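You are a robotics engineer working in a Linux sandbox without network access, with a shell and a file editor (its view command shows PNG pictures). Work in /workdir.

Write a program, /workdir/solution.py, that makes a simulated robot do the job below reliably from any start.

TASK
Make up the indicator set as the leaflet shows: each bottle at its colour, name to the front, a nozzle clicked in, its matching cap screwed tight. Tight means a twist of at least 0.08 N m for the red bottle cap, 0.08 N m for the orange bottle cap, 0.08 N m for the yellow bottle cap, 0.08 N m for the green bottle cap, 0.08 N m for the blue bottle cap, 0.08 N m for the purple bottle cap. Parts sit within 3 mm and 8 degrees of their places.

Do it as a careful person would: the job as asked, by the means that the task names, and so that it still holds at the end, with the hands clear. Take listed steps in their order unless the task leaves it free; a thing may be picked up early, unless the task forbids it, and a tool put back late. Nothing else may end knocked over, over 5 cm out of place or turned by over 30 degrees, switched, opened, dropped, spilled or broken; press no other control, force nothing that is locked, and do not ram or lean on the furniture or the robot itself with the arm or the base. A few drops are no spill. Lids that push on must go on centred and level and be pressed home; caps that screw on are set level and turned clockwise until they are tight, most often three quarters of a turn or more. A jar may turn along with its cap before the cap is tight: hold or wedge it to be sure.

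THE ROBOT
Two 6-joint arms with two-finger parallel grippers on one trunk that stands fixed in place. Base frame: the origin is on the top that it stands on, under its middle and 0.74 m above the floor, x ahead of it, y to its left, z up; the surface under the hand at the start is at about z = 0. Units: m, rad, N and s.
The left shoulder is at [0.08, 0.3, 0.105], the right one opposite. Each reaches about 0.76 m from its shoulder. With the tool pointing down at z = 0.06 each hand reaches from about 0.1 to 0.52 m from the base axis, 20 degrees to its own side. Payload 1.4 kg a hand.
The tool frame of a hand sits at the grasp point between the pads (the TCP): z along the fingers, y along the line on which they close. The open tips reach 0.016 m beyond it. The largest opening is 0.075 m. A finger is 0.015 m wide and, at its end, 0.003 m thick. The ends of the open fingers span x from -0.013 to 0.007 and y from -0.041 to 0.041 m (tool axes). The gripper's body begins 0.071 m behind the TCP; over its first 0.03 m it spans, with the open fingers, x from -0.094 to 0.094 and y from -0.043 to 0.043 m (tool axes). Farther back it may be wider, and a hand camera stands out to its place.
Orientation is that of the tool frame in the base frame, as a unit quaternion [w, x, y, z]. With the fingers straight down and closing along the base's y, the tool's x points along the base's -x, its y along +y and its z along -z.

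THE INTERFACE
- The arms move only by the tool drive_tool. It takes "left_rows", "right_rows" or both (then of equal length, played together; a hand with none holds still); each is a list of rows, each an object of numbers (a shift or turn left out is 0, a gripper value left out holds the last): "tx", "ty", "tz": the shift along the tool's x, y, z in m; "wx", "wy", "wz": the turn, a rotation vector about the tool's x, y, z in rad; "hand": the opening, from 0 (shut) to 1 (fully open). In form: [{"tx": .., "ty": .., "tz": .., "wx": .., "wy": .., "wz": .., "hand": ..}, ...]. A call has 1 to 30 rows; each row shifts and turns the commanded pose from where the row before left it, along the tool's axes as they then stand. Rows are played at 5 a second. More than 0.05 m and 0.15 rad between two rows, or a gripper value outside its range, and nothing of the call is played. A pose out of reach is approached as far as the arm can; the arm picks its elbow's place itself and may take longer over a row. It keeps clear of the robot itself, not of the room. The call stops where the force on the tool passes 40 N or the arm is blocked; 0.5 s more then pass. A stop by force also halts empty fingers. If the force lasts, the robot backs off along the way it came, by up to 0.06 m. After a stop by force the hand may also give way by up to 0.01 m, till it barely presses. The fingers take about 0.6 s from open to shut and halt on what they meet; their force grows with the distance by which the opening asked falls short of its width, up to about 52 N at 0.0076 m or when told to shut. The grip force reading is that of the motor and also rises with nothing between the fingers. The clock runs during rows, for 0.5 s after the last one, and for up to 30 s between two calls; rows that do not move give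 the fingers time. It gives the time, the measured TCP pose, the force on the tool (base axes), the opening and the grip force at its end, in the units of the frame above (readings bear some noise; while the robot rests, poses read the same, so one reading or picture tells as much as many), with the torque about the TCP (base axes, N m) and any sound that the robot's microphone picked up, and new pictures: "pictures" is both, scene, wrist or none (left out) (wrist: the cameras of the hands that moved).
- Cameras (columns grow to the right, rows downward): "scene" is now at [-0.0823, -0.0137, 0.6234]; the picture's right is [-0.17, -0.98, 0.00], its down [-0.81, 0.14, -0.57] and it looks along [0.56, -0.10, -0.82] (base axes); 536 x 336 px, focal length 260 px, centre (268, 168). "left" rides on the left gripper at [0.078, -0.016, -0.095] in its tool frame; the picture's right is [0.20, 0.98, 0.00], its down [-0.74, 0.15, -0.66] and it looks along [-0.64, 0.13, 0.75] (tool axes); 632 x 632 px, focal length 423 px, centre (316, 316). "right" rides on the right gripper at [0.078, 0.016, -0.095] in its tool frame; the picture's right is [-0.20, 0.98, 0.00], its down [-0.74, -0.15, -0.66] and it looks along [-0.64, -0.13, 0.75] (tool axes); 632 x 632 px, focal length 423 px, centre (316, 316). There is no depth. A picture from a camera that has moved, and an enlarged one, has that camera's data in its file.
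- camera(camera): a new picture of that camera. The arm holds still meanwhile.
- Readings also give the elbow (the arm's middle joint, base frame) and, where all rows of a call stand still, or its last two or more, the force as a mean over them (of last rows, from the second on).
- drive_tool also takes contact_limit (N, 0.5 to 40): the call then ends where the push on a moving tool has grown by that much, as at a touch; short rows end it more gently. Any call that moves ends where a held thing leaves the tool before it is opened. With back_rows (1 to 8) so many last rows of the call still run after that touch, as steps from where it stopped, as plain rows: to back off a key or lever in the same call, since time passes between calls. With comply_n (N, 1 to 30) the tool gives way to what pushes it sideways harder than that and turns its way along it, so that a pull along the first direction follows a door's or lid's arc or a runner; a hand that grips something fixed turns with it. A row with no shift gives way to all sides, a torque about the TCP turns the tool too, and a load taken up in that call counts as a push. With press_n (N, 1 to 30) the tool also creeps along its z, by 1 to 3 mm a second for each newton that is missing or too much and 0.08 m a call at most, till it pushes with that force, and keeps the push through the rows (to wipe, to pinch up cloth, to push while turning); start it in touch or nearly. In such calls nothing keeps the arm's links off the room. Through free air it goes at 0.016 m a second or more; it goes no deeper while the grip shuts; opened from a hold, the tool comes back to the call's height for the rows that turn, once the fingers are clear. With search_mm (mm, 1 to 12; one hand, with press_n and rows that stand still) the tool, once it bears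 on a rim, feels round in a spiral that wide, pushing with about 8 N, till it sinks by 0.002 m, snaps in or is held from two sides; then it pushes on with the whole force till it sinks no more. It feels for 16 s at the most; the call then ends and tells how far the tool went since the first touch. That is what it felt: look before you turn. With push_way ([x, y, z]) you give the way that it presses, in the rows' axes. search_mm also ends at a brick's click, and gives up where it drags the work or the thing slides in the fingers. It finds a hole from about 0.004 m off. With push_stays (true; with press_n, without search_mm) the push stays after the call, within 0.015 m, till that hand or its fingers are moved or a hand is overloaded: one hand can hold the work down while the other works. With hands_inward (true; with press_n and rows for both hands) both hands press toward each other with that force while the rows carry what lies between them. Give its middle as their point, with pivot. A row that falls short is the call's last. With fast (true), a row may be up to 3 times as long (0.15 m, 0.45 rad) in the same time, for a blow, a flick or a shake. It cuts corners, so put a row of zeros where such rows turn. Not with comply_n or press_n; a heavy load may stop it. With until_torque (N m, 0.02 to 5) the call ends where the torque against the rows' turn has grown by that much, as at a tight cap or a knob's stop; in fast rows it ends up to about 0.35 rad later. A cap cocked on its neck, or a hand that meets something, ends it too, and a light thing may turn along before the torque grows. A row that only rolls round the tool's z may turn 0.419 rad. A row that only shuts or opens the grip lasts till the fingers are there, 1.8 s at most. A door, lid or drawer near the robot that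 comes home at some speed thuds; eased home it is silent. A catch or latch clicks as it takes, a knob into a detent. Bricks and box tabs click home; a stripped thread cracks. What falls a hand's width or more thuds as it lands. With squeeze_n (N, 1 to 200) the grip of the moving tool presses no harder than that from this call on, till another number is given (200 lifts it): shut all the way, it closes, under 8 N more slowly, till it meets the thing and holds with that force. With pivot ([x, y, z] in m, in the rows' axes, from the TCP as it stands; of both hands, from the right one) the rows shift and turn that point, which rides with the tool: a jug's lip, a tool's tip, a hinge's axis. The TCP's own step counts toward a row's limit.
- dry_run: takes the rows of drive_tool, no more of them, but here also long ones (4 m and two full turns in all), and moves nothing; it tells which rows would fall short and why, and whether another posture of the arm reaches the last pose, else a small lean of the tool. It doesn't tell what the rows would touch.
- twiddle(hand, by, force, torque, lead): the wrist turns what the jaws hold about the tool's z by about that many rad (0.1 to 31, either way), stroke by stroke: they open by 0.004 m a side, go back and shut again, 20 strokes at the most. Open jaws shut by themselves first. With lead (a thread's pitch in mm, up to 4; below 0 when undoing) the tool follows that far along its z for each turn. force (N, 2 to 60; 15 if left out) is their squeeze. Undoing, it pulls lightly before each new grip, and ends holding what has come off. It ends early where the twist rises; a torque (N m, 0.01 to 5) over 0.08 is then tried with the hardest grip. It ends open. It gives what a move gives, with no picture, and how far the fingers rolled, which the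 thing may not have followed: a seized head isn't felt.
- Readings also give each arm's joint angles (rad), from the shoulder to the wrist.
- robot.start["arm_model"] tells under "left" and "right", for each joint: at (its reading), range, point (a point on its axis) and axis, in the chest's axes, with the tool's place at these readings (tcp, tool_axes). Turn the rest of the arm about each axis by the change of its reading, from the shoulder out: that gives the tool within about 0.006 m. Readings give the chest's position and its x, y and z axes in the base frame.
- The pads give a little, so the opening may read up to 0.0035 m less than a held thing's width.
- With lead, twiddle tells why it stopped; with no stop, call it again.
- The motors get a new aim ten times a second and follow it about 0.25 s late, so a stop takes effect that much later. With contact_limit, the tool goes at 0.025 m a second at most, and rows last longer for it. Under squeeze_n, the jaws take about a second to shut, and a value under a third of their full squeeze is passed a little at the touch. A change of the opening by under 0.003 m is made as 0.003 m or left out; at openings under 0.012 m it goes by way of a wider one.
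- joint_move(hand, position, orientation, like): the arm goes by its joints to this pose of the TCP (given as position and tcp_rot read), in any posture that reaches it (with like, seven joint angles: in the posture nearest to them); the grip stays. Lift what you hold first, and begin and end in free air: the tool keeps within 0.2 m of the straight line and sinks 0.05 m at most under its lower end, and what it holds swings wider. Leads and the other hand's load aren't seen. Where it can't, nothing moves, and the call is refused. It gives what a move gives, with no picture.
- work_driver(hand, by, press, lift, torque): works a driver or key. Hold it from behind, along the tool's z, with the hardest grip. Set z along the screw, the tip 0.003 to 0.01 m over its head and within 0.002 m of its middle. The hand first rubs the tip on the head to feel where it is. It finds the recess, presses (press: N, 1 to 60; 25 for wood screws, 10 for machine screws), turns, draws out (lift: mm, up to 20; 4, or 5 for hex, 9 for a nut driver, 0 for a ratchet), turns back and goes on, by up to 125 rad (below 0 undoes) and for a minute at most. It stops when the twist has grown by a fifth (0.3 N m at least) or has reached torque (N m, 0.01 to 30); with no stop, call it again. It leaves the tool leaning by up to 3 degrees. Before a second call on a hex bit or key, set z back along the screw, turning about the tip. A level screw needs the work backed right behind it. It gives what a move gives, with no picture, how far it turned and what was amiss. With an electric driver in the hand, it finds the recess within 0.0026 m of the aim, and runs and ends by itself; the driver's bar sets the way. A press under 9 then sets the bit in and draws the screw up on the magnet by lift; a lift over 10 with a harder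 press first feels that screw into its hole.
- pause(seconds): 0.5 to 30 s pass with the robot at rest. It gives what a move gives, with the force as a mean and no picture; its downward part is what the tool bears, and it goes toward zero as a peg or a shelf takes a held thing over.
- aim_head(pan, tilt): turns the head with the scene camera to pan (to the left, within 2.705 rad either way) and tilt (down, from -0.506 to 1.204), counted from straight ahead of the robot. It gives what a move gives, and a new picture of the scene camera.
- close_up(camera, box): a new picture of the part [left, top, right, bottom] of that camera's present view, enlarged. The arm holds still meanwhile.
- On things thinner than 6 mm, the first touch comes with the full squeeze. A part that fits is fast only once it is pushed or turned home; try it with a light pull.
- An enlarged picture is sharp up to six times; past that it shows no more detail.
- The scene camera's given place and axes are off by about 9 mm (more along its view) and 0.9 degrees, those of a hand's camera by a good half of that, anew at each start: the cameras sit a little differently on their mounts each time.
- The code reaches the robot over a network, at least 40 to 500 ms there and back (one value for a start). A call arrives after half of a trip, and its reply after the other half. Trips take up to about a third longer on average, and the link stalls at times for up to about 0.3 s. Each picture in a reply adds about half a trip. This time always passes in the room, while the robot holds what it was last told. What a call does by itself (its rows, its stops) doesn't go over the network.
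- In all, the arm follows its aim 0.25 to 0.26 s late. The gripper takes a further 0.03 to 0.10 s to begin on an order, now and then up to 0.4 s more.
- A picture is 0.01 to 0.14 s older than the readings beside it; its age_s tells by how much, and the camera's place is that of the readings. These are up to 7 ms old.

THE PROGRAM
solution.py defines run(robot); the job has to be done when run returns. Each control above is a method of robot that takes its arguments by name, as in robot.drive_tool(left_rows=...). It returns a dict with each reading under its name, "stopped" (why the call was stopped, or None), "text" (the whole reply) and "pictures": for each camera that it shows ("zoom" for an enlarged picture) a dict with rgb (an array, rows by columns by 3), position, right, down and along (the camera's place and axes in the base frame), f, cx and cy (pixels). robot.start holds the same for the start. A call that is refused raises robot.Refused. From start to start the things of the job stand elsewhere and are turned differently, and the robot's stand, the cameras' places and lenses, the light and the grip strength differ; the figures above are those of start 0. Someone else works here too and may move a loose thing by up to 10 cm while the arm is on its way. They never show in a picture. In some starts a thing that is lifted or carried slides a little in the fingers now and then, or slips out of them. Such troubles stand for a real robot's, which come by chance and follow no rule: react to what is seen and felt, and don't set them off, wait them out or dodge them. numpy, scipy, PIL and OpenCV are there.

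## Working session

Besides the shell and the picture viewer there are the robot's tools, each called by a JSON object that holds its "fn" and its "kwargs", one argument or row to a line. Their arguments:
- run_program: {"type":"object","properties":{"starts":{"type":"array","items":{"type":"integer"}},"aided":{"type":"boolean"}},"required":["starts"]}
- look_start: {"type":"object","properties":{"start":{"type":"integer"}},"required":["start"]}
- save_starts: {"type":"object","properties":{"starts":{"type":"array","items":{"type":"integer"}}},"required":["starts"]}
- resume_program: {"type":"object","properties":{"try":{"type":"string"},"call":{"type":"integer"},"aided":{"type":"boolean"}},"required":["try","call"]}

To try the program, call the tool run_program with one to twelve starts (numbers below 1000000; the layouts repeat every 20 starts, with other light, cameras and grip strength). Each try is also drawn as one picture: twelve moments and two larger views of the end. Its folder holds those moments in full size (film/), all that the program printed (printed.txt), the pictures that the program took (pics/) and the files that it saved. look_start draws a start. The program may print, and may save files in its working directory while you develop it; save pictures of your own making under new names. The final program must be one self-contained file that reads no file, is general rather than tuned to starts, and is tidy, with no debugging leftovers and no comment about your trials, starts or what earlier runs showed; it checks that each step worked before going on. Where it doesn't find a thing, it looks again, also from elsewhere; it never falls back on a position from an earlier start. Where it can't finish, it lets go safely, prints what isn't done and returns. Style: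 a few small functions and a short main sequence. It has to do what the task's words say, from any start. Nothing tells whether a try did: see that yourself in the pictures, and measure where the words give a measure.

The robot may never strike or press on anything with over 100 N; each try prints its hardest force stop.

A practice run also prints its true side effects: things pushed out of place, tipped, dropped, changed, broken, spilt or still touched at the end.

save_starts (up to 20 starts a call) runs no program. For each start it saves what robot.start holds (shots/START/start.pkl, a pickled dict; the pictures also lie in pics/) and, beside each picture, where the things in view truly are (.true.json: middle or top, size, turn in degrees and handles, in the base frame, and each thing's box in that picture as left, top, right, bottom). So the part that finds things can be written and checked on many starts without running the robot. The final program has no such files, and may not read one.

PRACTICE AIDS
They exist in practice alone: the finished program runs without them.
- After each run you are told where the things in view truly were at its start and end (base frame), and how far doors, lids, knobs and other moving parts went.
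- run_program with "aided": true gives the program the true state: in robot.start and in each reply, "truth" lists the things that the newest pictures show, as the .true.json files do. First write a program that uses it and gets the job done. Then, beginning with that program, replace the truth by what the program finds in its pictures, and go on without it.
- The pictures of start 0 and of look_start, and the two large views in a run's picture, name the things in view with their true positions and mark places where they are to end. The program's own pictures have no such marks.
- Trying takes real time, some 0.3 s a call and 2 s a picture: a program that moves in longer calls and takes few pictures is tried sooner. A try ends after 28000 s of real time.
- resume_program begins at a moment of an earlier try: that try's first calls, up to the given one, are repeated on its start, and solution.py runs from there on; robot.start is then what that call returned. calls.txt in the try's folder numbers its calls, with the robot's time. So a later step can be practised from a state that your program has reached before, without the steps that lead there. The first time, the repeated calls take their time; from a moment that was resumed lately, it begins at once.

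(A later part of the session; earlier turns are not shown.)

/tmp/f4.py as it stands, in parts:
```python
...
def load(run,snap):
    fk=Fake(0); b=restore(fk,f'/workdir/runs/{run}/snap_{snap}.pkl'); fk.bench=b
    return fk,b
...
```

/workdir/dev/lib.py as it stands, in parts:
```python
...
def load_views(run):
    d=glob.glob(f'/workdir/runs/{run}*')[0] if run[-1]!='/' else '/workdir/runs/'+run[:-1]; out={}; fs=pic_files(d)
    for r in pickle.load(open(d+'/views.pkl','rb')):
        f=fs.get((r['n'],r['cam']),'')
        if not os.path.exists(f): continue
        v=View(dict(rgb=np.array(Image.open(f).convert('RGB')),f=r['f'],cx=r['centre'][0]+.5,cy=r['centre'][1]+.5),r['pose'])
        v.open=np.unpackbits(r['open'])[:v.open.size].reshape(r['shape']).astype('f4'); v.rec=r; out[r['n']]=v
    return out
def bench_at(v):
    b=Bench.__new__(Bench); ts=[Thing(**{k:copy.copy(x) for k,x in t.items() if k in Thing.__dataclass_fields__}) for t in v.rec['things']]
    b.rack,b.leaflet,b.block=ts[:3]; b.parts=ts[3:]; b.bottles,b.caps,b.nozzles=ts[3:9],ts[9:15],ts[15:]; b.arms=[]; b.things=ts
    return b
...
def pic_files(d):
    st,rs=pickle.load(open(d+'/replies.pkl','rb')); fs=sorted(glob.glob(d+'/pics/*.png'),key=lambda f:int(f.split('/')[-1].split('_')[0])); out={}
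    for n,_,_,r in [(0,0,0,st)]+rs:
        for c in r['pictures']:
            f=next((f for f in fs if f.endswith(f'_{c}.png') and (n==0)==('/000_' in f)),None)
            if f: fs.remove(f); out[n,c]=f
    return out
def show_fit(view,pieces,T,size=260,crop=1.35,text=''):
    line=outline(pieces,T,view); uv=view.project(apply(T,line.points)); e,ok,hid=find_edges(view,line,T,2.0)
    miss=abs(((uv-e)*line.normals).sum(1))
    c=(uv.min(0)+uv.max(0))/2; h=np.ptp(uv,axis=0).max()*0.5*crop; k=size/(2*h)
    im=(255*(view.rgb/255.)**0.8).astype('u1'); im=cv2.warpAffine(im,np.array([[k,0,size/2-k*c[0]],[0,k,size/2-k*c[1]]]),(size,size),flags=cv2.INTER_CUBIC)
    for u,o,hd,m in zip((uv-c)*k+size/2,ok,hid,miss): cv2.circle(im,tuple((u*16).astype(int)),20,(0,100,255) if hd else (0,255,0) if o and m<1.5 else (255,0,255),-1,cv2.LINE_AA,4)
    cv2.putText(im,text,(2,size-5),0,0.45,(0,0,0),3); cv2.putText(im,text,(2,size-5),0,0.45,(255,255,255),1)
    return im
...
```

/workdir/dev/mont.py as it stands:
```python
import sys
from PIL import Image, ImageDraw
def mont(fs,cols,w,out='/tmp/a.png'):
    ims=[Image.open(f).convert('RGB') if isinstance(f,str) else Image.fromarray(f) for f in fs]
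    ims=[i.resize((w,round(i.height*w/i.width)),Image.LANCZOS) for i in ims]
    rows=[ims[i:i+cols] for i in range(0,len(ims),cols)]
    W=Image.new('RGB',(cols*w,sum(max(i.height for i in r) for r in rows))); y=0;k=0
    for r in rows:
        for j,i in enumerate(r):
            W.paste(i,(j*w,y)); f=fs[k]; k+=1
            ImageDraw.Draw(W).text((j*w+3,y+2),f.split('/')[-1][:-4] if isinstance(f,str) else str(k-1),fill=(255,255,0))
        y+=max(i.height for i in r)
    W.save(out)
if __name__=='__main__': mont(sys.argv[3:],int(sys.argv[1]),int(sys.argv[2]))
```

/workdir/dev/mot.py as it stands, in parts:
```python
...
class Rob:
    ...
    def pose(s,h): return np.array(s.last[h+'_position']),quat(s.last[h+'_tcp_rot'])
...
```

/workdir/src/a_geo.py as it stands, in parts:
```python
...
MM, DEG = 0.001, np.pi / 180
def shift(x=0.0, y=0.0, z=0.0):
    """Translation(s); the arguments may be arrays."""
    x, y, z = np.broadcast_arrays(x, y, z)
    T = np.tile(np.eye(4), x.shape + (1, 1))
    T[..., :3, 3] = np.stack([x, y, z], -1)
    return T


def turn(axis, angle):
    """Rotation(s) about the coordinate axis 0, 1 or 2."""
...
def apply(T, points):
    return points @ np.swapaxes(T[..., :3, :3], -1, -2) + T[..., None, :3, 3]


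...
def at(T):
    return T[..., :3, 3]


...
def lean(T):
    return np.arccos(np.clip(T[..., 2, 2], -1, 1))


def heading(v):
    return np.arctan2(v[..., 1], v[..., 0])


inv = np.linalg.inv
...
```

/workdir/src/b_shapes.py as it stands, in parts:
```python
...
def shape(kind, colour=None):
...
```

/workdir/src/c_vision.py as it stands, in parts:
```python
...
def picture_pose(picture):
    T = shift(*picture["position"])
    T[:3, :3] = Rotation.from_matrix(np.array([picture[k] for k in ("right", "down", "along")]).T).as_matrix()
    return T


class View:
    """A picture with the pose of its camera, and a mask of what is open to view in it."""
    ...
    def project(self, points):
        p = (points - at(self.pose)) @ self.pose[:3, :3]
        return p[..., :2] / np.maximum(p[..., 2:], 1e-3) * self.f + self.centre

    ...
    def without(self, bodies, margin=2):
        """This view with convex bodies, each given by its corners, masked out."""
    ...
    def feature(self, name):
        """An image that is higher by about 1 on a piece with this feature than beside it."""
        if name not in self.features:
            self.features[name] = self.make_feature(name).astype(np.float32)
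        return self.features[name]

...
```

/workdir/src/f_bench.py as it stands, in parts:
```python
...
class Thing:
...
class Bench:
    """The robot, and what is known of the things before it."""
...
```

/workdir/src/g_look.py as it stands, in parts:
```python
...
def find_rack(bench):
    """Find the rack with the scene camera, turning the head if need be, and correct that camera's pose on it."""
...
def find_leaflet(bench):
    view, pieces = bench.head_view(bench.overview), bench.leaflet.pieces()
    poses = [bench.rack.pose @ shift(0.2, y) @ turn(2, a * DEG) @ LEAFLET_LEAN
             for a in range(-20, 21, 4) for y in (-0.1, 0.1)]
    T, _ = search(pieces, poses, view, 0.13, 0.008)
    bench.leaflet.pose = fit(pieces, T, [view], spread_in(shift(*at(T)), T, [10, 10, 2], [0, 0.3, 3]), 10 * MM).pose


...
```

View /tmp/a.png

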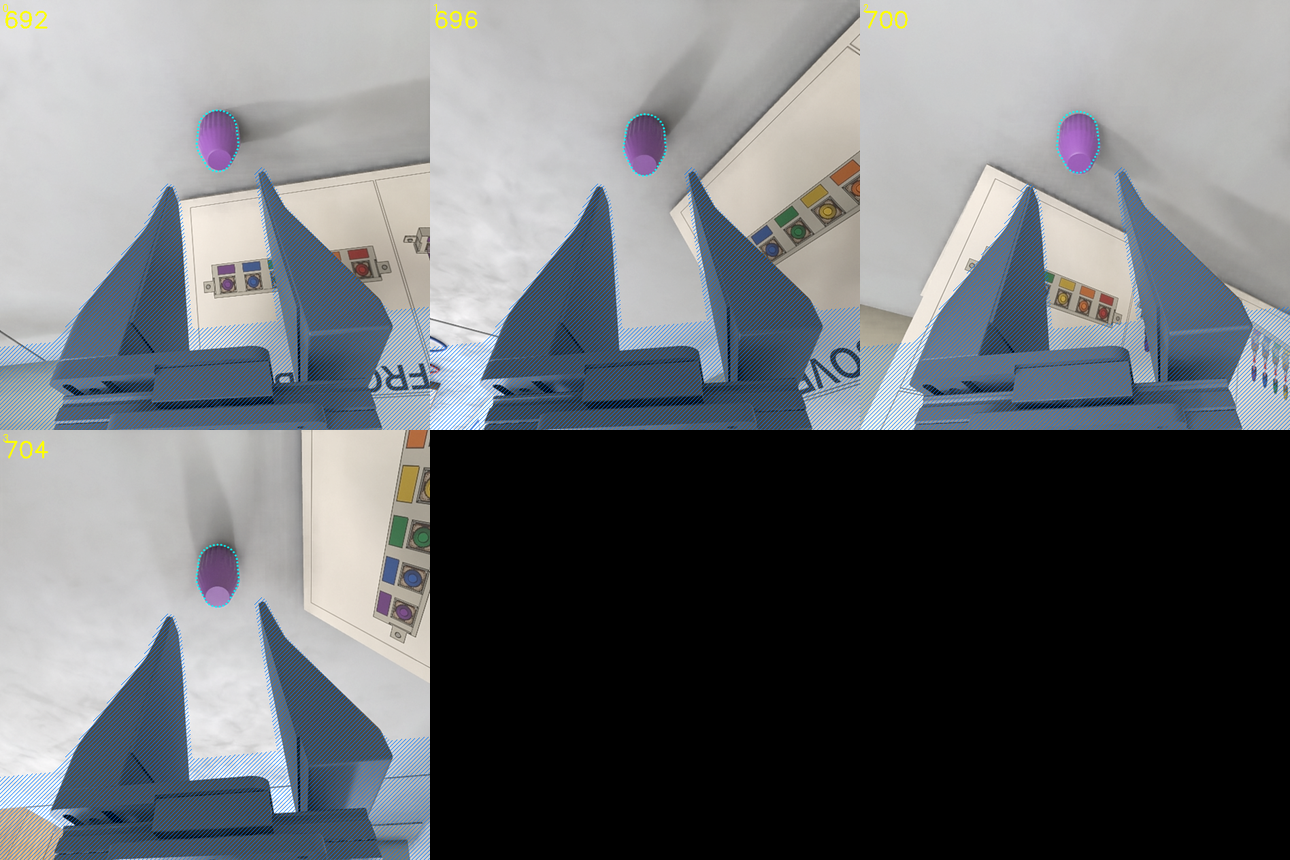

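```bash
cd /workdir && cat > /tmp/f10.py <<'E'
import sys; sys.path.insert(0,'/workdir/dev')
from lib import *
V=load_views('029_start68/'); ims=[]
for n in (692,696,700,704):
    v=V[n]; b=bench_at(v); T=b.leaflet.pose
    pts=np.vstack([np.linspace([0,-.21,0],[0,.21,0],100),np.linspace([0,-.21,0],[0,-.21,.297],60)])
    im=np.ascontiguousarray((255*(v.rgb/255.)**0.8).astype('u1'))
    for u in v.project(apply(T,pts)): cv2.circle(im,tuple(np.clip(u,-999,999).astype(int)),2,(255,0,0),-1)
    ims.append(im)
mont(ims,4,400)
print(T, at(T@shift(z=.1485))-at(b.rack.pose), heading(T[:3,1])/DEG-90)
import re
for d in sorted(glob.glob('/workdir/runs/02[569]_*')):
    fs=glob.glob(d+'/snap_get_ready.pkl'); s=pickle.load(open(fs[0],'rb')); R,T=(s['things'][i]['pose'] for i in (0,1)); n=int(d.split('start')[1])%20
    tr=[t for t in pickle.load(open('/workdir/dev/layouts.pkl','rb'))[n] if t['name']=='leaflet']
    sv=pickle.load(open(f'/workdir/dev/lay_{n}.pkl','rb')); R0=shift(*sv['off'])@sv['things'][0]['pose']
    rel=inv(R)@T@shift(z=.1485)
    if tr: print(d[-11:],'miss',((at(rel)-(np.array(tr[0]['centre'])-at(R0)))*1e3).round(1),'yaw miss %.1f'%(heading(rel[:3,1])/DEG-90-(tr[0]['yaw']+90)),'lean %.1f'%(lean(T)/DEG))
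E
python3 /tmp/f10.py
```

```text
[[ 0.8983 -0.031   0.4382  0.5434]
 [ 0.0279  0.9995  0.0136 -0.1473]
 [-0.4384  0.      0.8988  0.0003]
 [ 0.      0.      0.      1.    ]] [ 0.3147 -0.0888  0.1337] 1.778128931298241
025_start22 miss [-9.3  8.6  1.4] yaw miss -2.0 lean 26.0
025_start30 miss [-29.1  -0.2   1. ] yaw miss -1.6 lean 26.0
025_start36 miss [-14.4  -4.7   1.3] yaw miss -0.0 lean 26.0
026_start42 miss [-26.5   3.5   0.8] yaw miss -2.2 lean 26.0
026_start44 miss [4.2 3.  0.7] yaw miss 4.5 lean 26.0
026_start50 miss [-24.4   4.3   1.4] yaw miss -2.3 lean 26.0
029_start60 miss [-26.3   0.9   0.9] yaw miss -1.0 lean 26.0
029_start63 miss [-28.4   1.4   0.1] yaw miss -0.1 lean 26.0
029_start65 miss [-15.9   2.4   0.8] yaw miss 1.0 lean 26.0
029_start66 miss [-19.   -2.2   0.6] yaw miss -0.4 lean 26.0
029_start68 miss [10.7  4.9  0.7] yaw miss 3.9 lean 26.0
029_start71 miss [-21.4   5.2   1.6] yaw miss -1.9 lean 26.0
```

View /tmp/a.png

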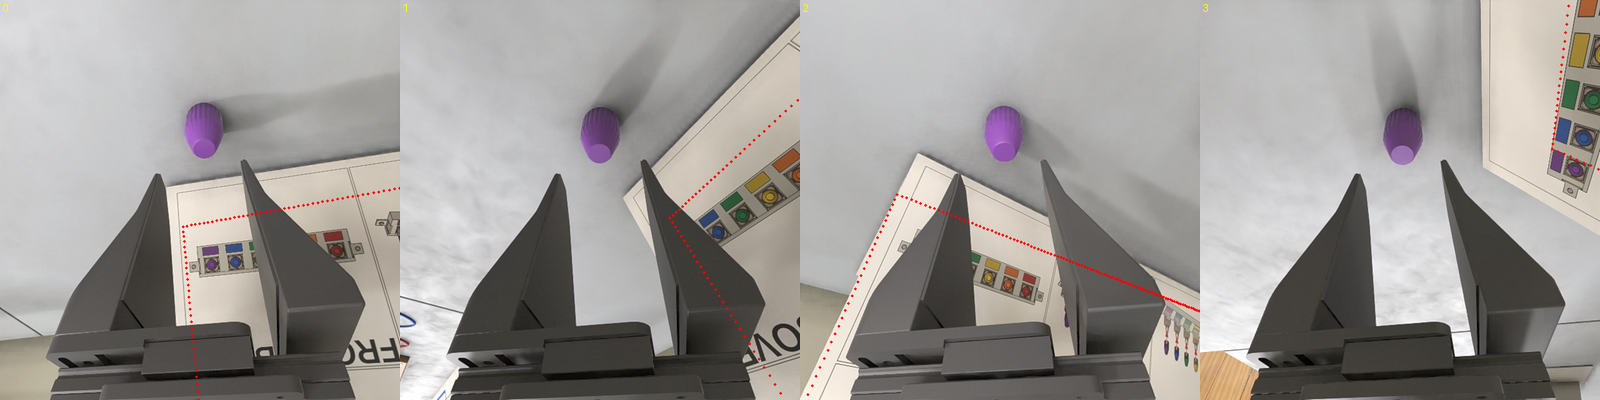

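```bash
cd /workdir && cat > /tmp/f11.py <<'E'
import sys; sys.path.insert(0,'/workdir/dev')
from lib import *
ims=[]
for r in ('029_start68','026_start44','025_start22','025_start36'):
    d='/workdir/runs/'+r; fs=pic_files(d); rec=pickle.load(open(d+'/views.pkl','rb'))[0]
    v=View(dict(rgb=np.array(Image.open(fs[0,'scene']).convert('RGB')),f=rec['f'],cx=rec['centre'][0]+.5,cy=rec['centre'][1]+.5),rec['pose'])
    v.open=np.unpackbits(rec['open'])[:v.open.size].reshape(rec['shape']).astype('f4')
    T=pickle.load(open(d+'/snap_get_ready.pkl','rb'))['things'][1]['pose']
    ims.append(show_fit(v,shape('leaflet'),T,400,1.4,r))
mont(ims,4,400)
E
python3 /tmp/f11.py
```

```text
(no output)
```

View /tmp/a.png

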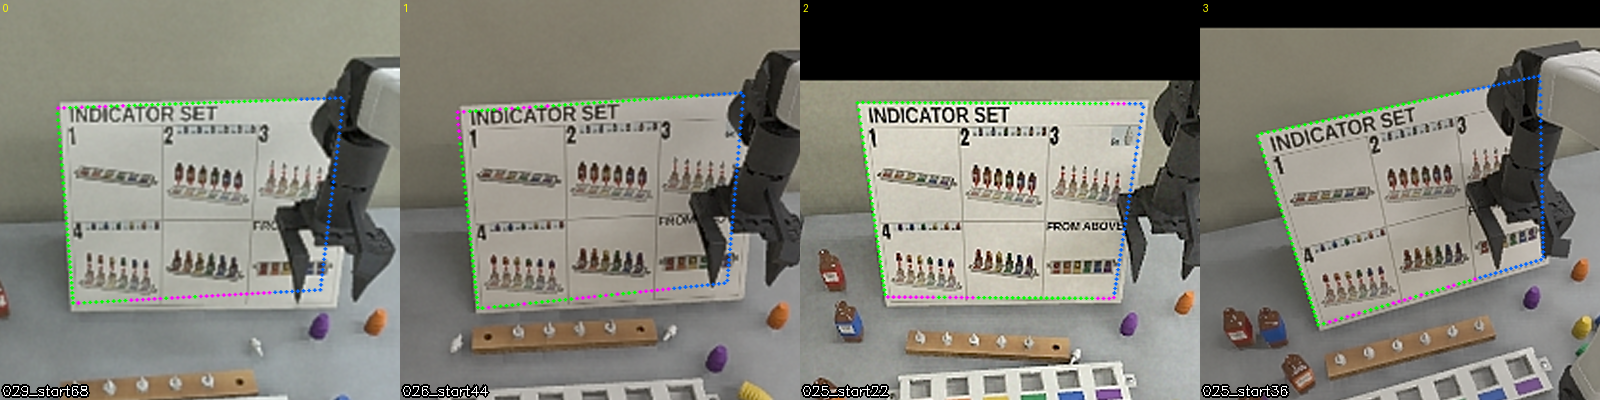

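```bash
cd /workdir && cat > dev/t_leaf.py <<'E'
import sys; sys.path.insert(0,'/workdir/dev')
from lib import *
LAY=pickle.load(open('/workdir/dev/layouts.pkl','rb'))
class R:
    class Refused(Exception): pass
cases=[]
for d in sorted(glob.glob('/workdir/runs/*_start*')):
    try:
        st,_=pickle.load(open(d+'/replies.pkl','rb')); f=glob.glob(d+'/pics/000_scene.png')[0]; st['pictures']['scene']['rgb']=np.array(Image.open(f).convert('RGB'))
        if st['clock']>0: continue
    except Exception: continue
    cases.append((int(d.split('start')[-1]),st))
for d in glob.glob('/workdir/shots/*'): cases.append((int(d.split('/')[-1]),pickle.load(open(d+'/start.pkl','rb'))))
cases=sorted(dict(cases).items()); out=[]
for n,st in cases:
    r=R(); r.start=st; b=Bench(r)
    try: find_rack(b)
    except Exception as e: print(n,'no rack'); continue
    tr=[t for t in LAY[n%20] if t['name']=='leaflet']; sv=pickle.load(open(f'/workdir/dev/lay_{n%20}.pkl','rb')); R0=shift(*sv['off'])@sv['things'][0]['pose']
    if not tr: continue
    true=b.rack.pose@shift(*(np.array(tr[0]['centre'])-at(R0))*[1,1,0])@turn(2,(tr[0]['yaw']+90)*DEG)
    for a in b.arms: a.bench=None
    out.append((n,st['pictures']['scene'],b.head_correction,b.rack.pose,[x for a in b.arms for x in a.bodies()],true))
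pickle.dump(out,open('/tmp/leaf.pkl','wb')); print([o[0] for o in out])
E
python3 dev/t_leaf.py
cat > /tmp/f12.py <<'E'
import sys; sys.path.insert(0,'/workdir/dev')
from lib import *
C=pickle.load(open('/tmp/leaf.pkl','rb'))
orig=View.make_feature
def test(name,feat,show=False):
    View.make_feature=lambda s,n: feat(s) if n=='paper' else orig(s,n)
    E=[]; ims=[]
    for n,pic,hc,rack,bodies,true in C:
        b=Bench.__new__(Bench); b.overview=pic; b.rack=Thing('rack',pose=rack); b.leaflet=Thing('leaflet'); v=View(pic,picture_pose(pic)@hc).without(bodies); b.head_view=lambda p:v
        find_leaflet(b); T=b.leaflet.pose; e=apply(inv(true)@T,np.array([[0,-.21,0],[0,.21,0]]))*1e3
        E.append([e[0,0],e[1,0],e[:,1].mean()]); ims.append((n,v,T))
    E=np.array(E); E-=[-88,-88,0]
    print(name,'median',np.median(E,0).round(1),'p5',np.percentile(E,5,0).round(),'p95',np.percentile(E,95,0).round(),'bad',[(C[i][0],*E[i].round().astype(int).tolist()) for i in np.flatnonzero(abs(E).max(1)>14)],flush=True)
    if show: mont([show_fit(ims[i][1],shape('leaflet'),ims[i][2],300,1.4,str(ims[i][0])) for i in np.argsort(-abs(E).max(1))[:8]],4,300)
close=lambda im: cv2.morphologyEx(im.astype('f4'),cv2.MORPH_CLOSE,np.ones((9,9)))
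def sm(v): return np.log(cv2.GaussianBlur(v.rgb,(0,0),0.8)+8)
if __name__=='__main__':
  test('now',lambda v: close(v.feature('light')))
  for k in (0.2,0.1): test(f'warm {k}',lambda v: close(v.feature('light')+(sm(v)[...,0]-sm(v)[...,2])/k))
E
python3 /tmp/f12.py
```

```text
[0, 1, 2, 3, 4, 5, 6, 7, 8, 9, 10, 11, 12, 13, 14, 15, 16, 17, 18, 21, 22, 24, 25, 27, 30, 36, 42, 44, 50, 60, 63, 65, 66, 68, 71]
now median [4.1 3.2 0.5] p5 [-11.  -7.  -3.] p95 [26. 20.  8.] bad [(0, 5, 15, 4), (3, 18, 10, 0), (10, 18, 21, 12), (22, 6, 21, 10), (44, 44, 11, -2), (68, 48, 19, 1)]
warm 0.2 median [4.3 3.3 0.5] p5 [-11.  -6.  -3.] p95 [20. 23.  6.] bad [(0, 6, 15, 4), (22, 6, 21, 10), (44, 37, 29, 1), (68, 42, 34, 5)]
warm 0.1 median [6.3 5.1 0.6] p5 [-8. -5. -3.] p95 [22. 23.  7.] bad [(0, 6, 15, 4), (3, 15, 11, 0), (5, 16, 7, -2), (9, 7, 17, 5), (13, 4, 14, 4), (22, 6, 21, 11), (44, 36, 28, 1), (68, 44, 35, 6)]
```

```bash
cd /workdir && wc -l src/*.py && cat src/a_geo.py src/b_shapes.py src/c_vision.py
```

```text
  127 src/a_geo.py
   76 src/b_shapes.py
  257 src/c_vision.py
   62 src/d_room.py
  255 src/e_arm.py
  329 src/f_bench.py
  138 src/g_look.py
  367 src/h_carry.py
  217 src/i_steps.py
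   13 src/z_main.py
 1841 total
"""Make up the indicator set: bottles into the rack, nozzles into the bottles, caps screwed on.

Poses are 4x4 matrices in the base frame. A part's frame has its origin under its middle and z along
its axis; a bottle's name faces its -x. The parts' outlines are fitted to the camera pictures, the arms
are calibrated on the rack, and every grip and every fitting is checked before the next step.
"""
import copy
import itertools
from contextlib import suppress
from dataclasses import dataclass, field

import cv2
import numpy as np
from scipy.optimize import least_squares, linear_sum_assignment
from scipy.spatial.transform import Rotation

# ---------------------------------------------------------------- geometry

X, Y, Z = np.eye(3)
MM, DEG = 0.001, np.pi / 180


def shift(x=0.0, y=0.0, z=0.0):
    """Translation(s); the arguments may be arrays."""
    x, y, z = np.broadcast_arrays(x, y, z)
    T = np.tile(np.eye(4), x.shape + (1, 1))
    T[..., :3, 3] = np.stack([x, y, z], -1)
    return T


def turn(axis, angle):
    """Rotation(s) about the coordinate axis 0, 1 or 2."""
    T = np.tile(np.eye(4), np.shape(angle) + (1, 1))
    i, j = (axis + 1) % 3, (axis + 2) % 3
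    T[..., i, i] = T[..., j, j] = np.cos(angle)
    T[..., j, i], T[..., i, j] = np.sin(angle), -np.sin(angle)
    return T


def twist(d):
    """The pose of a shift d[:3] with a rotation vector d[3:]."""
    T = shift(*d[:3])
    T[:3, :3] = cv2.Rodrigues(np.array(d[3:6], float))[0]
    return T


def untwist(T):
    return np.concatenate([T[..., :3, 3], Rotation.from_matrix(T[..., :3, :3]).as_rotvec()], -1)


def apply(T, points):
    return points @ np.swapaxes(T[..., :3, :3], -1, -2) + T[..., None, :3, 3]


def unit(v):
    return v / (np.linalg.norm(v, axis=-1, keepdims=True) + 1e-12)


def ramp(value, low, high):
    return np.clip((value - low) / (high - low), 0, 1)


def at(T):
    return T[..., :3, 3]


def apart(A, B):
    return np.linalg.norm(at(A) - at(B), axis=-1)


def lean(T):
    return np.arccos(np.clip(T[..., 2, 2], -1, 1))


def heading(v):
    return np.arctan2(v[..., 1], v[..., 0])


inv = np.linalg.inv
DOWN = turn(1, np.pi)

# ---------------------------------------------------------------- arm kinematics

SIDE = {"left": 1, "right": -1}
UPPER_ARM, FOREARM, FOREARM_BEND, WRIST = 0.264, 0.2522, 0.2404, 0.074
SHOULDER, HAND = shift(0.02, 0, 0.105), shift(0.044, 0, 0.1663)
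JOINT_LOW = np.array([-1.9, -1.2, 0.3, -1.535, -1.3, -2.059])
JOINT_HIGH = np.array([1.9, 1.9, 3.0, 1.535, 1.3, 2.059])


def arm_base(side):
    return shift(0.06, 0.3 * SIDE[side])


def arm_frames(side, q):
    """Frames of shoulder, elbow, wrist, hand and TCP for joint angles q (..., 6)."""
    shoulder = arm_base(side) @ turn(2, q[..., 0]) @ SHOULDER @ turn(1, q[..., 1])
    elbow = shoulder @ shift(z=UPPER_ARM) @ turn(1, q[..., 2] - FOREARM_BEND)
    wrist = elbow @ shift(z=FOREARM) @ turn(1, q[..., 3] + FOREARM_BEND)
    hand = wrist @ shift(z=WRIST) @ turn(0, q[..., 4]) @ turn(2, q[..., 5])
    return shoulder, elbow, wrist, hand, hand @ HAND


def forward(side, q):
    return arm_frames(side, q)[-1]


def inverse(side, T):
    """Joint angles for TCP poses; NaN out of reach."""
    hand = inv(arm_base(side)) @ T @ inv(HAND)
    yaw = heading(at(hand))
    hand = inv(SHOULDER) @ turn(2, -yaw) @ hand
    pitch = np.arctan2(hand[..., 0, 2], hand[..., 2, 2]) % (2 * np.pi)
    swing = -np.arcsin(np.clip(hand[..., 1, 2], -1, 1))
    roll = heading((turn(0, -swing) @ turn(1, -pitch) @ hand)[..., :3, 0])
    r, z = hand[..., 0, 3] - WRIST * np.sin(pitch), hand[..., 2, 3] - WRIST * np.cos(pitch)
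    cosine = (r * r + z * z - UPPER_ARM ** 2 - FOREARM ** 2) / (2 * UPPER_ARM * FOREARM)
    bend = np.arccos(np.where(abs(cosine) < 1, cosine, np.nan))
    upper = np.arctan2(r, z) - np.arctan2(FOREARM * np.sin(bend), UPPER_ARM + FOREARM * cosine)
    elbow = bend + FOREARM_BEND
    return np.stack([yaw, upper, elbow, pitch - upper - elbow, swing, roll], -1)


def joint_room(q):
    """The angle left to the nearest joint limit."""
    return np.nan_to_num(np.minimum(q - JOINT_LOW, JOINT_HIGH - q).min(-1), nan=-1)


# ---------------------------------------------------------------- the things' shapes

COLOURS = ["red", "orange", "yellow", "green", "blue", "purple"]
HUES = {"red": (1, 9), "orange": (21, 8), "yellow": (46, 10), "green": (142, 28), "blue": (221, 16),
        "purple": (277, 22), "amber": (20, 12), "wood": (30, 8)}  # hue and its spread, degrees
RACK_TOP, SOCKET_FLOOR, SOCKET_PITCH = 0.022, 0.005, 0.058
BLOCK_TOP, HOLE_PITCH = 0.016, 0.045
BOTTLE_TOP, STEM = 0.076, 0.008
WIDTH = {"bottle": 0.032, "nozzle": 0.015, "cap": 0.025}
HEIGHT = {"bottle": BOTTLE_TOP, "nozzle": 0.031, "cap": 0.040}
SEAT = {"bottle": 0, "nozzle": BOTTLE_TOP - STEM, "cap": 0.064}  # a part's height in the set, over the socket's floor
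RESTING = {"bottle": 0, "nozzle": 0.005, "cap": 0.007}  # how much higher it sits while it is loose
LEAFLET_LEAN = turn(1, 26 * DEG)


@dataclass
class Piece:
    """A convex piece of a thing, told from its surroundings by one feature of the picture."""
    corners: np.ndarray
    feature: str
    normal: np.ndarray = None  # a flat piece shows only from this side
    weight: float = 1.0
    rim: str = None  # the feature to go by where the piece's edge is that of the whole thing


def rings(*profile):
    a = np.linspace(0, 2 * np.pi, 40, endpoint=False)
    return np.vstack([np.c_[r * np.cos(a), r * np.sin(a), 0 * a + z] for r, z in profile]) * MM


def squares(*profile):
    """Squares with rounded corners, from (half width, corner radius, height) in mm."""
    a = np.repeat(np.arange(4), 5) * np.pi / 2
    b = a + np.tile(np.linspace(0, np.pi / 2, 5), 4)
    corner = np.sqrt(2) * np.c_[np.cos(a + np.pi / 4), np.sin(a + np.pi / 4)]
    return np.vstack([np.c_[corner * (h - r) + r * np.c_[np.cos(b), np.sin(b)], 0 * a + z]
                      for h, r, z in profile]) * MM


def box(xs, ys, zs):
    return np.array(list(itertools.product(xs, ys, zs))) * MM


def shape(kind, colour=None):
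    if kind == "bottle":
        rim = colour + "|amber"
        return [Piece(squares((15.5, 5, 0), (15.5, 5, 17.3)), "amber", None, 0.4, rim),
                Piece(squares((16, 5, 17.3), (16, 5, 52)), "vivid " + colour, None, 1, rim),
                Piece(squares((15.8, 5, 52), (15.6, 5, 54.7), (8, 8, 63)), "amber", None, 0.4, rim),
                Piece(rings((8.8, 63), (8.8, 76)), "amber", None, 0.9, rim)]
    if kind == "cap":
        return [Piece(rings((12.6, 0), (12.6, 21.7), (7.1, 40)), "vivid " + colour)]
    if kind == "nozzle":
        return [Piece(rings(*profile), colour or "light")
                for profile in ([(5.4, 0), (5.7, 8)], [(7.6, 8), (7.6, 16.5)], [(4.6, 16.5), (1.5, 31)])]
    if kind == "block":
        return [Piece(box([-20, 20], [-135, 135], [0, 16]), "wood")]
    if kind == "leaflet":
        return [Piece(box([0], [-210, 210], [0, 297]), "paper", -X)]
    top = [RACK_TOP / MM]
    tags = [Piece(box([-44, -24], (2.5 - i) * SOCKET_PITCH / MM + np.array([-20, 20]), top), c, Z)
            for i, c in enumerate(COLOURS)]
    return tags + [Piece(box([-48, 26], [-178, 178], top), "light", Z, 0.5)]


FINGER_EDGE = np.array([[-39.8, 0, -30], [-17.2, 0, 2.8], [-5.4, 0, 16], [5.2, 0, 16], [6.2, 2.4, 15.9],
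                        [7.4, 6.6, -12.8], [8.5, 16.7, -40]]) * MM


def finger_pieces(opening):
    """Both fingers in the tool frame, each as its tip and its root."""
    tip = np.vstack([FINGER_EDGE[1:6], np.array([[-27.9, 0, -12.8], [7.4, 0, -12.8]]) * MM])
    root = np.vstack([tip[-3:], np.array([[-63.9, 0, -65], [9.5, 26, -65], [9.5, 0, -65]]) * MM])
    return [Piece((part + Y * opening / 2) * [1, s, 1], "dark") for s in (1, -1) for part in (tip, root)]


# ---------------------------------------------------------------- fitting outlines to pictures

def picture_pose(picture):
    T = shift(*picture["position"])
    T[:3, :3] = Rotation.from_matrix(np.array([picture[k] for k in ("right", "down", "along")]).T).as_matrix()
    return T


class View:
    """A picture with the pose of its camera, and a mask of what is open to view in it."""

    def __init__(self, picture, pose):
        self.rgb = np.asarray(picture["rgb"], np.float32)
        self.pose, self.f = pose, picture["f"]
        self.centre = np.array([picture["cx"], picture["cy"]]) - 0.5
        self.open = np.ones(self.rgb.shape[:2], np.float32)
        self.features = {}

    def project(self, points):
        p = (points - at(self.pose)) @ self.pose[:3, :3]
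        return p[..., :2] / np.maximum(p[..., 2:], 1e-3) * self.f + self.centre

    def on_level(self, uv, z):
        """Where the rays through the pixels uv meet the height z."""
        ray = np.append((uv - self.centre) / self.f, np.ones(np.shape(uv)[:-1] + (1,)), -1) @ self.pose[:3, :3].T
        return at(self.pose) + ray * (z - self.pose[2, 3]) / np.minimum(ray[..., 2:], -1e-3)

    def pixels_per_m(self, T):
        return self.f / max((at(T) - at(self.pose)) @ self.pose[:3, 2], 0.02)

    def without(self, bodies, margin=2):
        """This view with convex bodies, each given by its corners, masked out."""
        view = copy.copy(self)
        view.open = self.open.copy()
        for corners in bodies:
            ahead = corners[(corners - at(self.pose)) @ self.pose[:3, 2] > 0.02]
            if len(ahead):
                hull = cv2.convexHull(self.project(ahead).astype(np.int32))
                cv2.fillConvexPoly(view.open, hull, 0)
                cv2.polylines(view.open, [hull], True, 0, 2 * margin)
        return view

    def feature(self, name):
        """An image that is higher by about 1 on a piece with this feature than beside it."""
        if name not in self.features:
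            self.features[name] = self.make_feature(name).astype(np.float32)
        return self.features[name]

    def make_feature(self, name):
        if "|" in name:
            return np.maximum(*map(self.feature, name.split("|")))
        smooth = cv2.GaussianBlur(self.rgb, (0, 0), 0.8)
        if name == "hsv":
            return cv2.cvtColor(smooth, cv2.COLOR_RGB2HSV)
        if name in ("dark", "shaded"):
            return -np.log(smooth.min(2) + 8) / (0.4 if name == "dark" else 0.2)
        hue, saturation, value = np.moveaxis(self.feature("hsv"), -1, 0)
        if name == "light":
            return np.log(np.maximum(smooth.min(2), 40)) / 0.2
        if name == "paper":
            return cv2.morphologyEx(self.feature("light"), cv2.MORPH_CLOSE, np.ones((9, 9)))
        middle, spread = HUES[name.split()[-1]]
        match = np.exp(-(((hue - middle + 180) % 360 - 180) / spread) ** 4) * ramp(value * saturation, 8, 18)
        if name == "vivid orange":  # of the hue of the glass, which is duller
            return match * np.minimum(value * saturation / 40, 3)
        return match * (ramp(saturation, 0.15, 0.35) if name == "amber" else ramp(saturation, 0.25, 0.45))


def sample(image, uv):
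    """Bilinear samples of an image at pixels uv (..., 2); zero outside it."""
    flat = np.clip(uv, -99, 9999).reshape(-1, 2).astype(np.float32)
    maps = np.pad(flat, ((0, -len(flat) % 256 + 256), (0, 0))).reshape(-1, 256, 2)
    values = cv2.remap(image, maps, None, cv2.INTER_LINEAR)
    return values.reshape((-1,) + image.shape[2:])[:len(flat)].reshape(uv.shape[:-1] + image.shape[2:])


@dataclass
class Outline:
    points: np.ndarray  # in the thing's frame
    normals: np.ndarray  # outward, in the picture
    features: np.ndarray
    weights: np.ndarray


def outline(pieces, T, view, count=40):
    """Points along the visible outlines of a thing's pieces at the pose T."""
    eye = at(inv(T) @ view.pose)
    hulls = []
    for piece in pieces:
        if piece.normal is None or unit(eye - piece.corners.mean(0)) @ piece.normal > 0.1:
            uv = view.project(apply(T, piece.corners))
            order = cv2.convexHull(uv.astype(np.float32), returnPoints=False)[:, 0]
            order = np.append(order, order[0])
            step = np.diff(uv[order], axis=0)
            hulls.append((piece, order, uv[order], step, unit(step[:, ::-1] * [1, -1])))
    parts = [(np.zeros((0, 3)), np.zeros((0, 2)), np.zeros(0, object), np.zeros(0))]
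    for piece, order, uv, step, normals in hulls:
        length = np.append(0, np.cumsum(np.linalg.norm(step, axis=1)))
        n = int(count * np.clip(np.ptp(piece.corners, axis=0).max() / 0.035, 0.6, 4))
        place = np.interp((np.arange(n) + 0.5) / n * length[-1], length, np.arange(len(length)))
        i = np.minimum(place.astype(int), len(step) - 1)
        points = piece.corners[order[i]] + np.diff(piece.corners[order], axis=0)[i] * (place - i)[:, None]
        normal, keep = normals[i], np.ones(n, bool)
        features, weights = np.full(n, piece.rim or piece.feature, object), np.full(n, piece.weight)
        beyond = view.project(apply(T, points)) + normal * [[[1]], [[4]]]
        for other, _, other_uv, _, other_normals in hulls:
            if other is piece or other.normal is not None:
                continue
            inside, well_inside = ((beyond[:, :, None] - other_uv[:-1]) * other_normals).sum(3).max(2) < 0
            mine, its = piece.corners[:, 2].mean(), other.corners[:, 2].mean()
            if other.feature == piece.feature or (its - mine) * (eye[2] - (its + mine) / 2) > 0:
                keep &= ~inside
                continue
            keep &= well_inside | ~inside
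            plainer = max(piece, other, key=lambda p: p.weight)
            features[inside], weights[inside] = plainer.feature, plainer.weight
            normal[inside] = normals[i][inside] * (1 if plainer is piece else -1)
        parts.append((points[keep], normal[keep], features[keep], weights[keep]))
    return Outline(*map(np.concatenate, zip(*parts)))


def contrasts(view, line, uv, band):
    """How much more of each outline point's feature lies inside the pixels uv (points, n, 2) than outside,
    and whether both sides are open to view. A shaded thing may be lighter or darker than what is behind it."""
    sides = uv + band * np.array([-1, 1])[:, None, None, None] * line.normals[:, None]
    contrast = np.zeros(uv.shape[:-1], np.float32)
    for name in set(line.features):
        inner, outer = sample(view.feature(name), sides[:, line.features == name])
        contrast[line.features == name] = abs(inner - outer) if name == "shaded" else inner - outer
    return np.clip(contrast, -0.3, 1), (sample(view.open, sides) > 0.99).all(0)


def support(view, line, T, shifts, band):
    """How well the picture shows the outline at T moved by each of the shifts: up to 1."""
    contrast, shown = contrasts(view, line, view.project(apply(T, line.points)[:, None] + shifts), band)
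    weight = line.weights[:, None] * shown
    return (contrast * weight).sum(0) / np.maximum(weight.sum(0), 0.6 * line.weights.sum() + 1e-6)


def find_edges(view, line, T, reach):
    """The edge within reach pixels of each outline point: its pixel, and whether it is found or hidden."""
    uv = view.project(apply(T, line.points))
    steps = np.arange(-reach - 2, reach + 2.1, 0.5)
    track = uv[:, None] + line.normals[:, None] * steps[:, None]
    along = line.normals[:, None, ::-1] * [1, -1]
    colours = sum(sample(view.rgb, track + k * along) for k in (-1, 0, 1)) / 3
    slope = np.linalg.norm(np.gradient(cv2.GaussianBlur(colours, (5, 1), 0), axis=1), axis=2)
    contrast, shown = contrasts(view, line, track, 2)
    contrast = contrast.clip(0) * shown * (abs(steps) <= reach)
    peak = (slope >= np.roll(slope, 1, 1)) & (slope >= np.roll(slope, -1, 1))
    best = (np.sqrt(slope) * peak * contrast / (1 + (steps / reach) ** 2)).argmax(1).clip(1, len(steps) - 2)
    rows = np.arange(len(uv))
    a, b, c = (slope[rows, best + k] for k in (-1, 0, 1))
    offset = steps[best] + 0.5 * np.clip((c - a) / (2 * (2 * b - a - c) + 1e-6), -1, 1)
    hidden = ~shown[:, len(steps) // 2]
    return uv + line.normals * offset[:, None], (contrast[rows, best] > 0.25) & ~hidden, hidden


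@dataclass
class Fit:
    pose: np.ndarray
    score: float  # the share of the visible outline that lies on an edge
    shown: float  # the share of the outline that is visible
    information: np.ndarray = None


def fit(pieces, T, views, freedom, reach=4 * MM, tracer=outline):
    """Refine the pose T on the views' edges. The columns of freedom are its likely twists."""
    x = np.zeros(freedom.shape[1])
    for narrowing in (1, 0.7, 0.45, 0.3, 0.15, 0.1):
        pose, found = T @ twist(freedom @ x), []
        for view in views:
            line = tracer(pieces, pose, view)
            pixels = float(np.clip(np.ceil(reach * narrowing * view.pixels_per_m(pose)), 2, 40))
            if len(line.points):
                found.append((view, line, *find_edges(view, line, pose, pixels), pixels))
        if not found:
            return Fit(T, 0, 0)
        weights = np.concatenate([line.weights * ok for _, line, _, ok, _, _ in found])
        scale = np.concatenate([np.full(len(ok), max(pixels / 4, 0.6)) for _, _, _, ok, _, pixels in found])

        def misses(x):
            moved = T @ twist(freedom @ x)
            return np.concatenate([((view.project(apply(moved, line.points)) - edges) * line.normals).sum(1)
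                                   for view, line, edges, *_ in found])

        for _ in range(3):
            miss = misses(x)
            J = np.array([misses(x + 1e-3 * e) - miss for e in np.eye(len(x))]).T / 1e-3
            w = weights / (1 + (miss / scale) ** 2) ** 2 / (3 * scale) ** 2
            information = J.T @ (J * w[:, None])
            x = x - np.linalg.solve(information + np.eye(len(x)), J.T @ (miss * w) + x)
    everything = np.concatenate([line.weights for _, line, *_ in found])
    visible = everything[~np.concatenate([hidden for *_, hidden, _ in found])].sum()
    score = weights[abs(misses(x)) < max(1.5, 0.6 * MM * views[0].pixels_per_m(pose))].sum() / max(visible, 1)
    return Fit(T @ twist(freedom @ x), score, visible / everything.sum(), information)


def spread(shifts, turns):
    """A freedom with these deviations along (mm) and about (degrees) a thing's own axes."""
    return np.diag(np.r_[np.broadcast_to(shifts, 3) * MM, np.broadcast_to(turns, 3) * DEG])


def spread_in(frame, T, shifts, turns):
    """A freedom for the pose T with deviations along and about the axes of another frame, about its origin."""
    F = inv(T) @ frame
    R = F[:3, :3]
    return np.block([[R, np.cross(at(F), R.T).T], [np.zeros((3, 3)), R]]) @ spread(shifts, turns)


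def search(pieces, poses, view, radius, step):
    """The best supported of the poses, each slid over the table within the radius, and its support."""
    grid = np.arange(-radius, radius + 1e-6, step)
    shifts = np.array([(x, y, 0) for x in grid for y in grid])
    best = (-1, poses[0])
    for T in poses:
        line = outline(pieces, T, view, 20)
        if len(line.points):
            scores = support(view, line, T, shifts, max(1.5, 0.8 * step * view.pixels_per_m(T)))
            if scores.max() > best[0]:
                best = (scores.max(), shift(*shifts[scores.argmax()]) @ T)
    return best[::-1]


def finger_outline(opening, T, view):
    """The long edges that the fingers show to their own hand's camera."""
    points, normals = [], []
    for s, (i, n) in itertools.product((1, -1), [(0, 24), (1, 8), (3, 3), (4, 14), (5, 14)]):
        ends = (FINGER_EDGE[i:i + 2] + Y * opening / 2) * [1, s, 1]
        points.append(np.linspace(*ends, n + 4)[2:-2])
        a, b = view.project(apply(T, ends))
        normals.append(np.tile(unit(b - a)[::-1] * [s, -s], (n, 1)))
    points = np.vstack(points)
    return Outline(points, np.vstack(normals), np.full(len(points), "dark"), np.ones(len(points)))


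def nominal_mount(side):
    """The pose of a hand's camera in its tool frame, as built."""
    s = SIDE[side]
    right, along = unit(np.array([0.2027 * s, 0.9792, 0])), unit(np.array([-0.643, 0.1331 * s, 0.7542]))
    T = shift(0.078, -0.016 * s, -0.0955)
    T[:3, :3] = np.array([right, np.cross(along, right), along]).T
    return T


def fit_mount(side, pictures, opening):
    """Where a hand's camera really sits, from the fingers in its pictures."""
    views = [View(picture, nominal_mount(side)) for picture in pictures]
    line, middle = finger_outline(opening, np.eye(4), views[0]), np.zeros(3)
    for step in (3 * MM, 1.5 * MM, 0.7 * MM):
        shifts = middle + np.array(list(itertools.product(range(-7, 8), repeat=3))) * step
        middle = shifts[sum(support(v, line, np.eye(4), shifts, step * 3000) for v in views).argmax()]
    T = shift(*middle)
    found = fit(opening, T, views, spread_in(nominal_mount(side), T, 5, 0.4), 3 * MM, finger_outline)
    return Fit(inv(found.pose) @ nominal_mount(side), found.score, found.shown)
```

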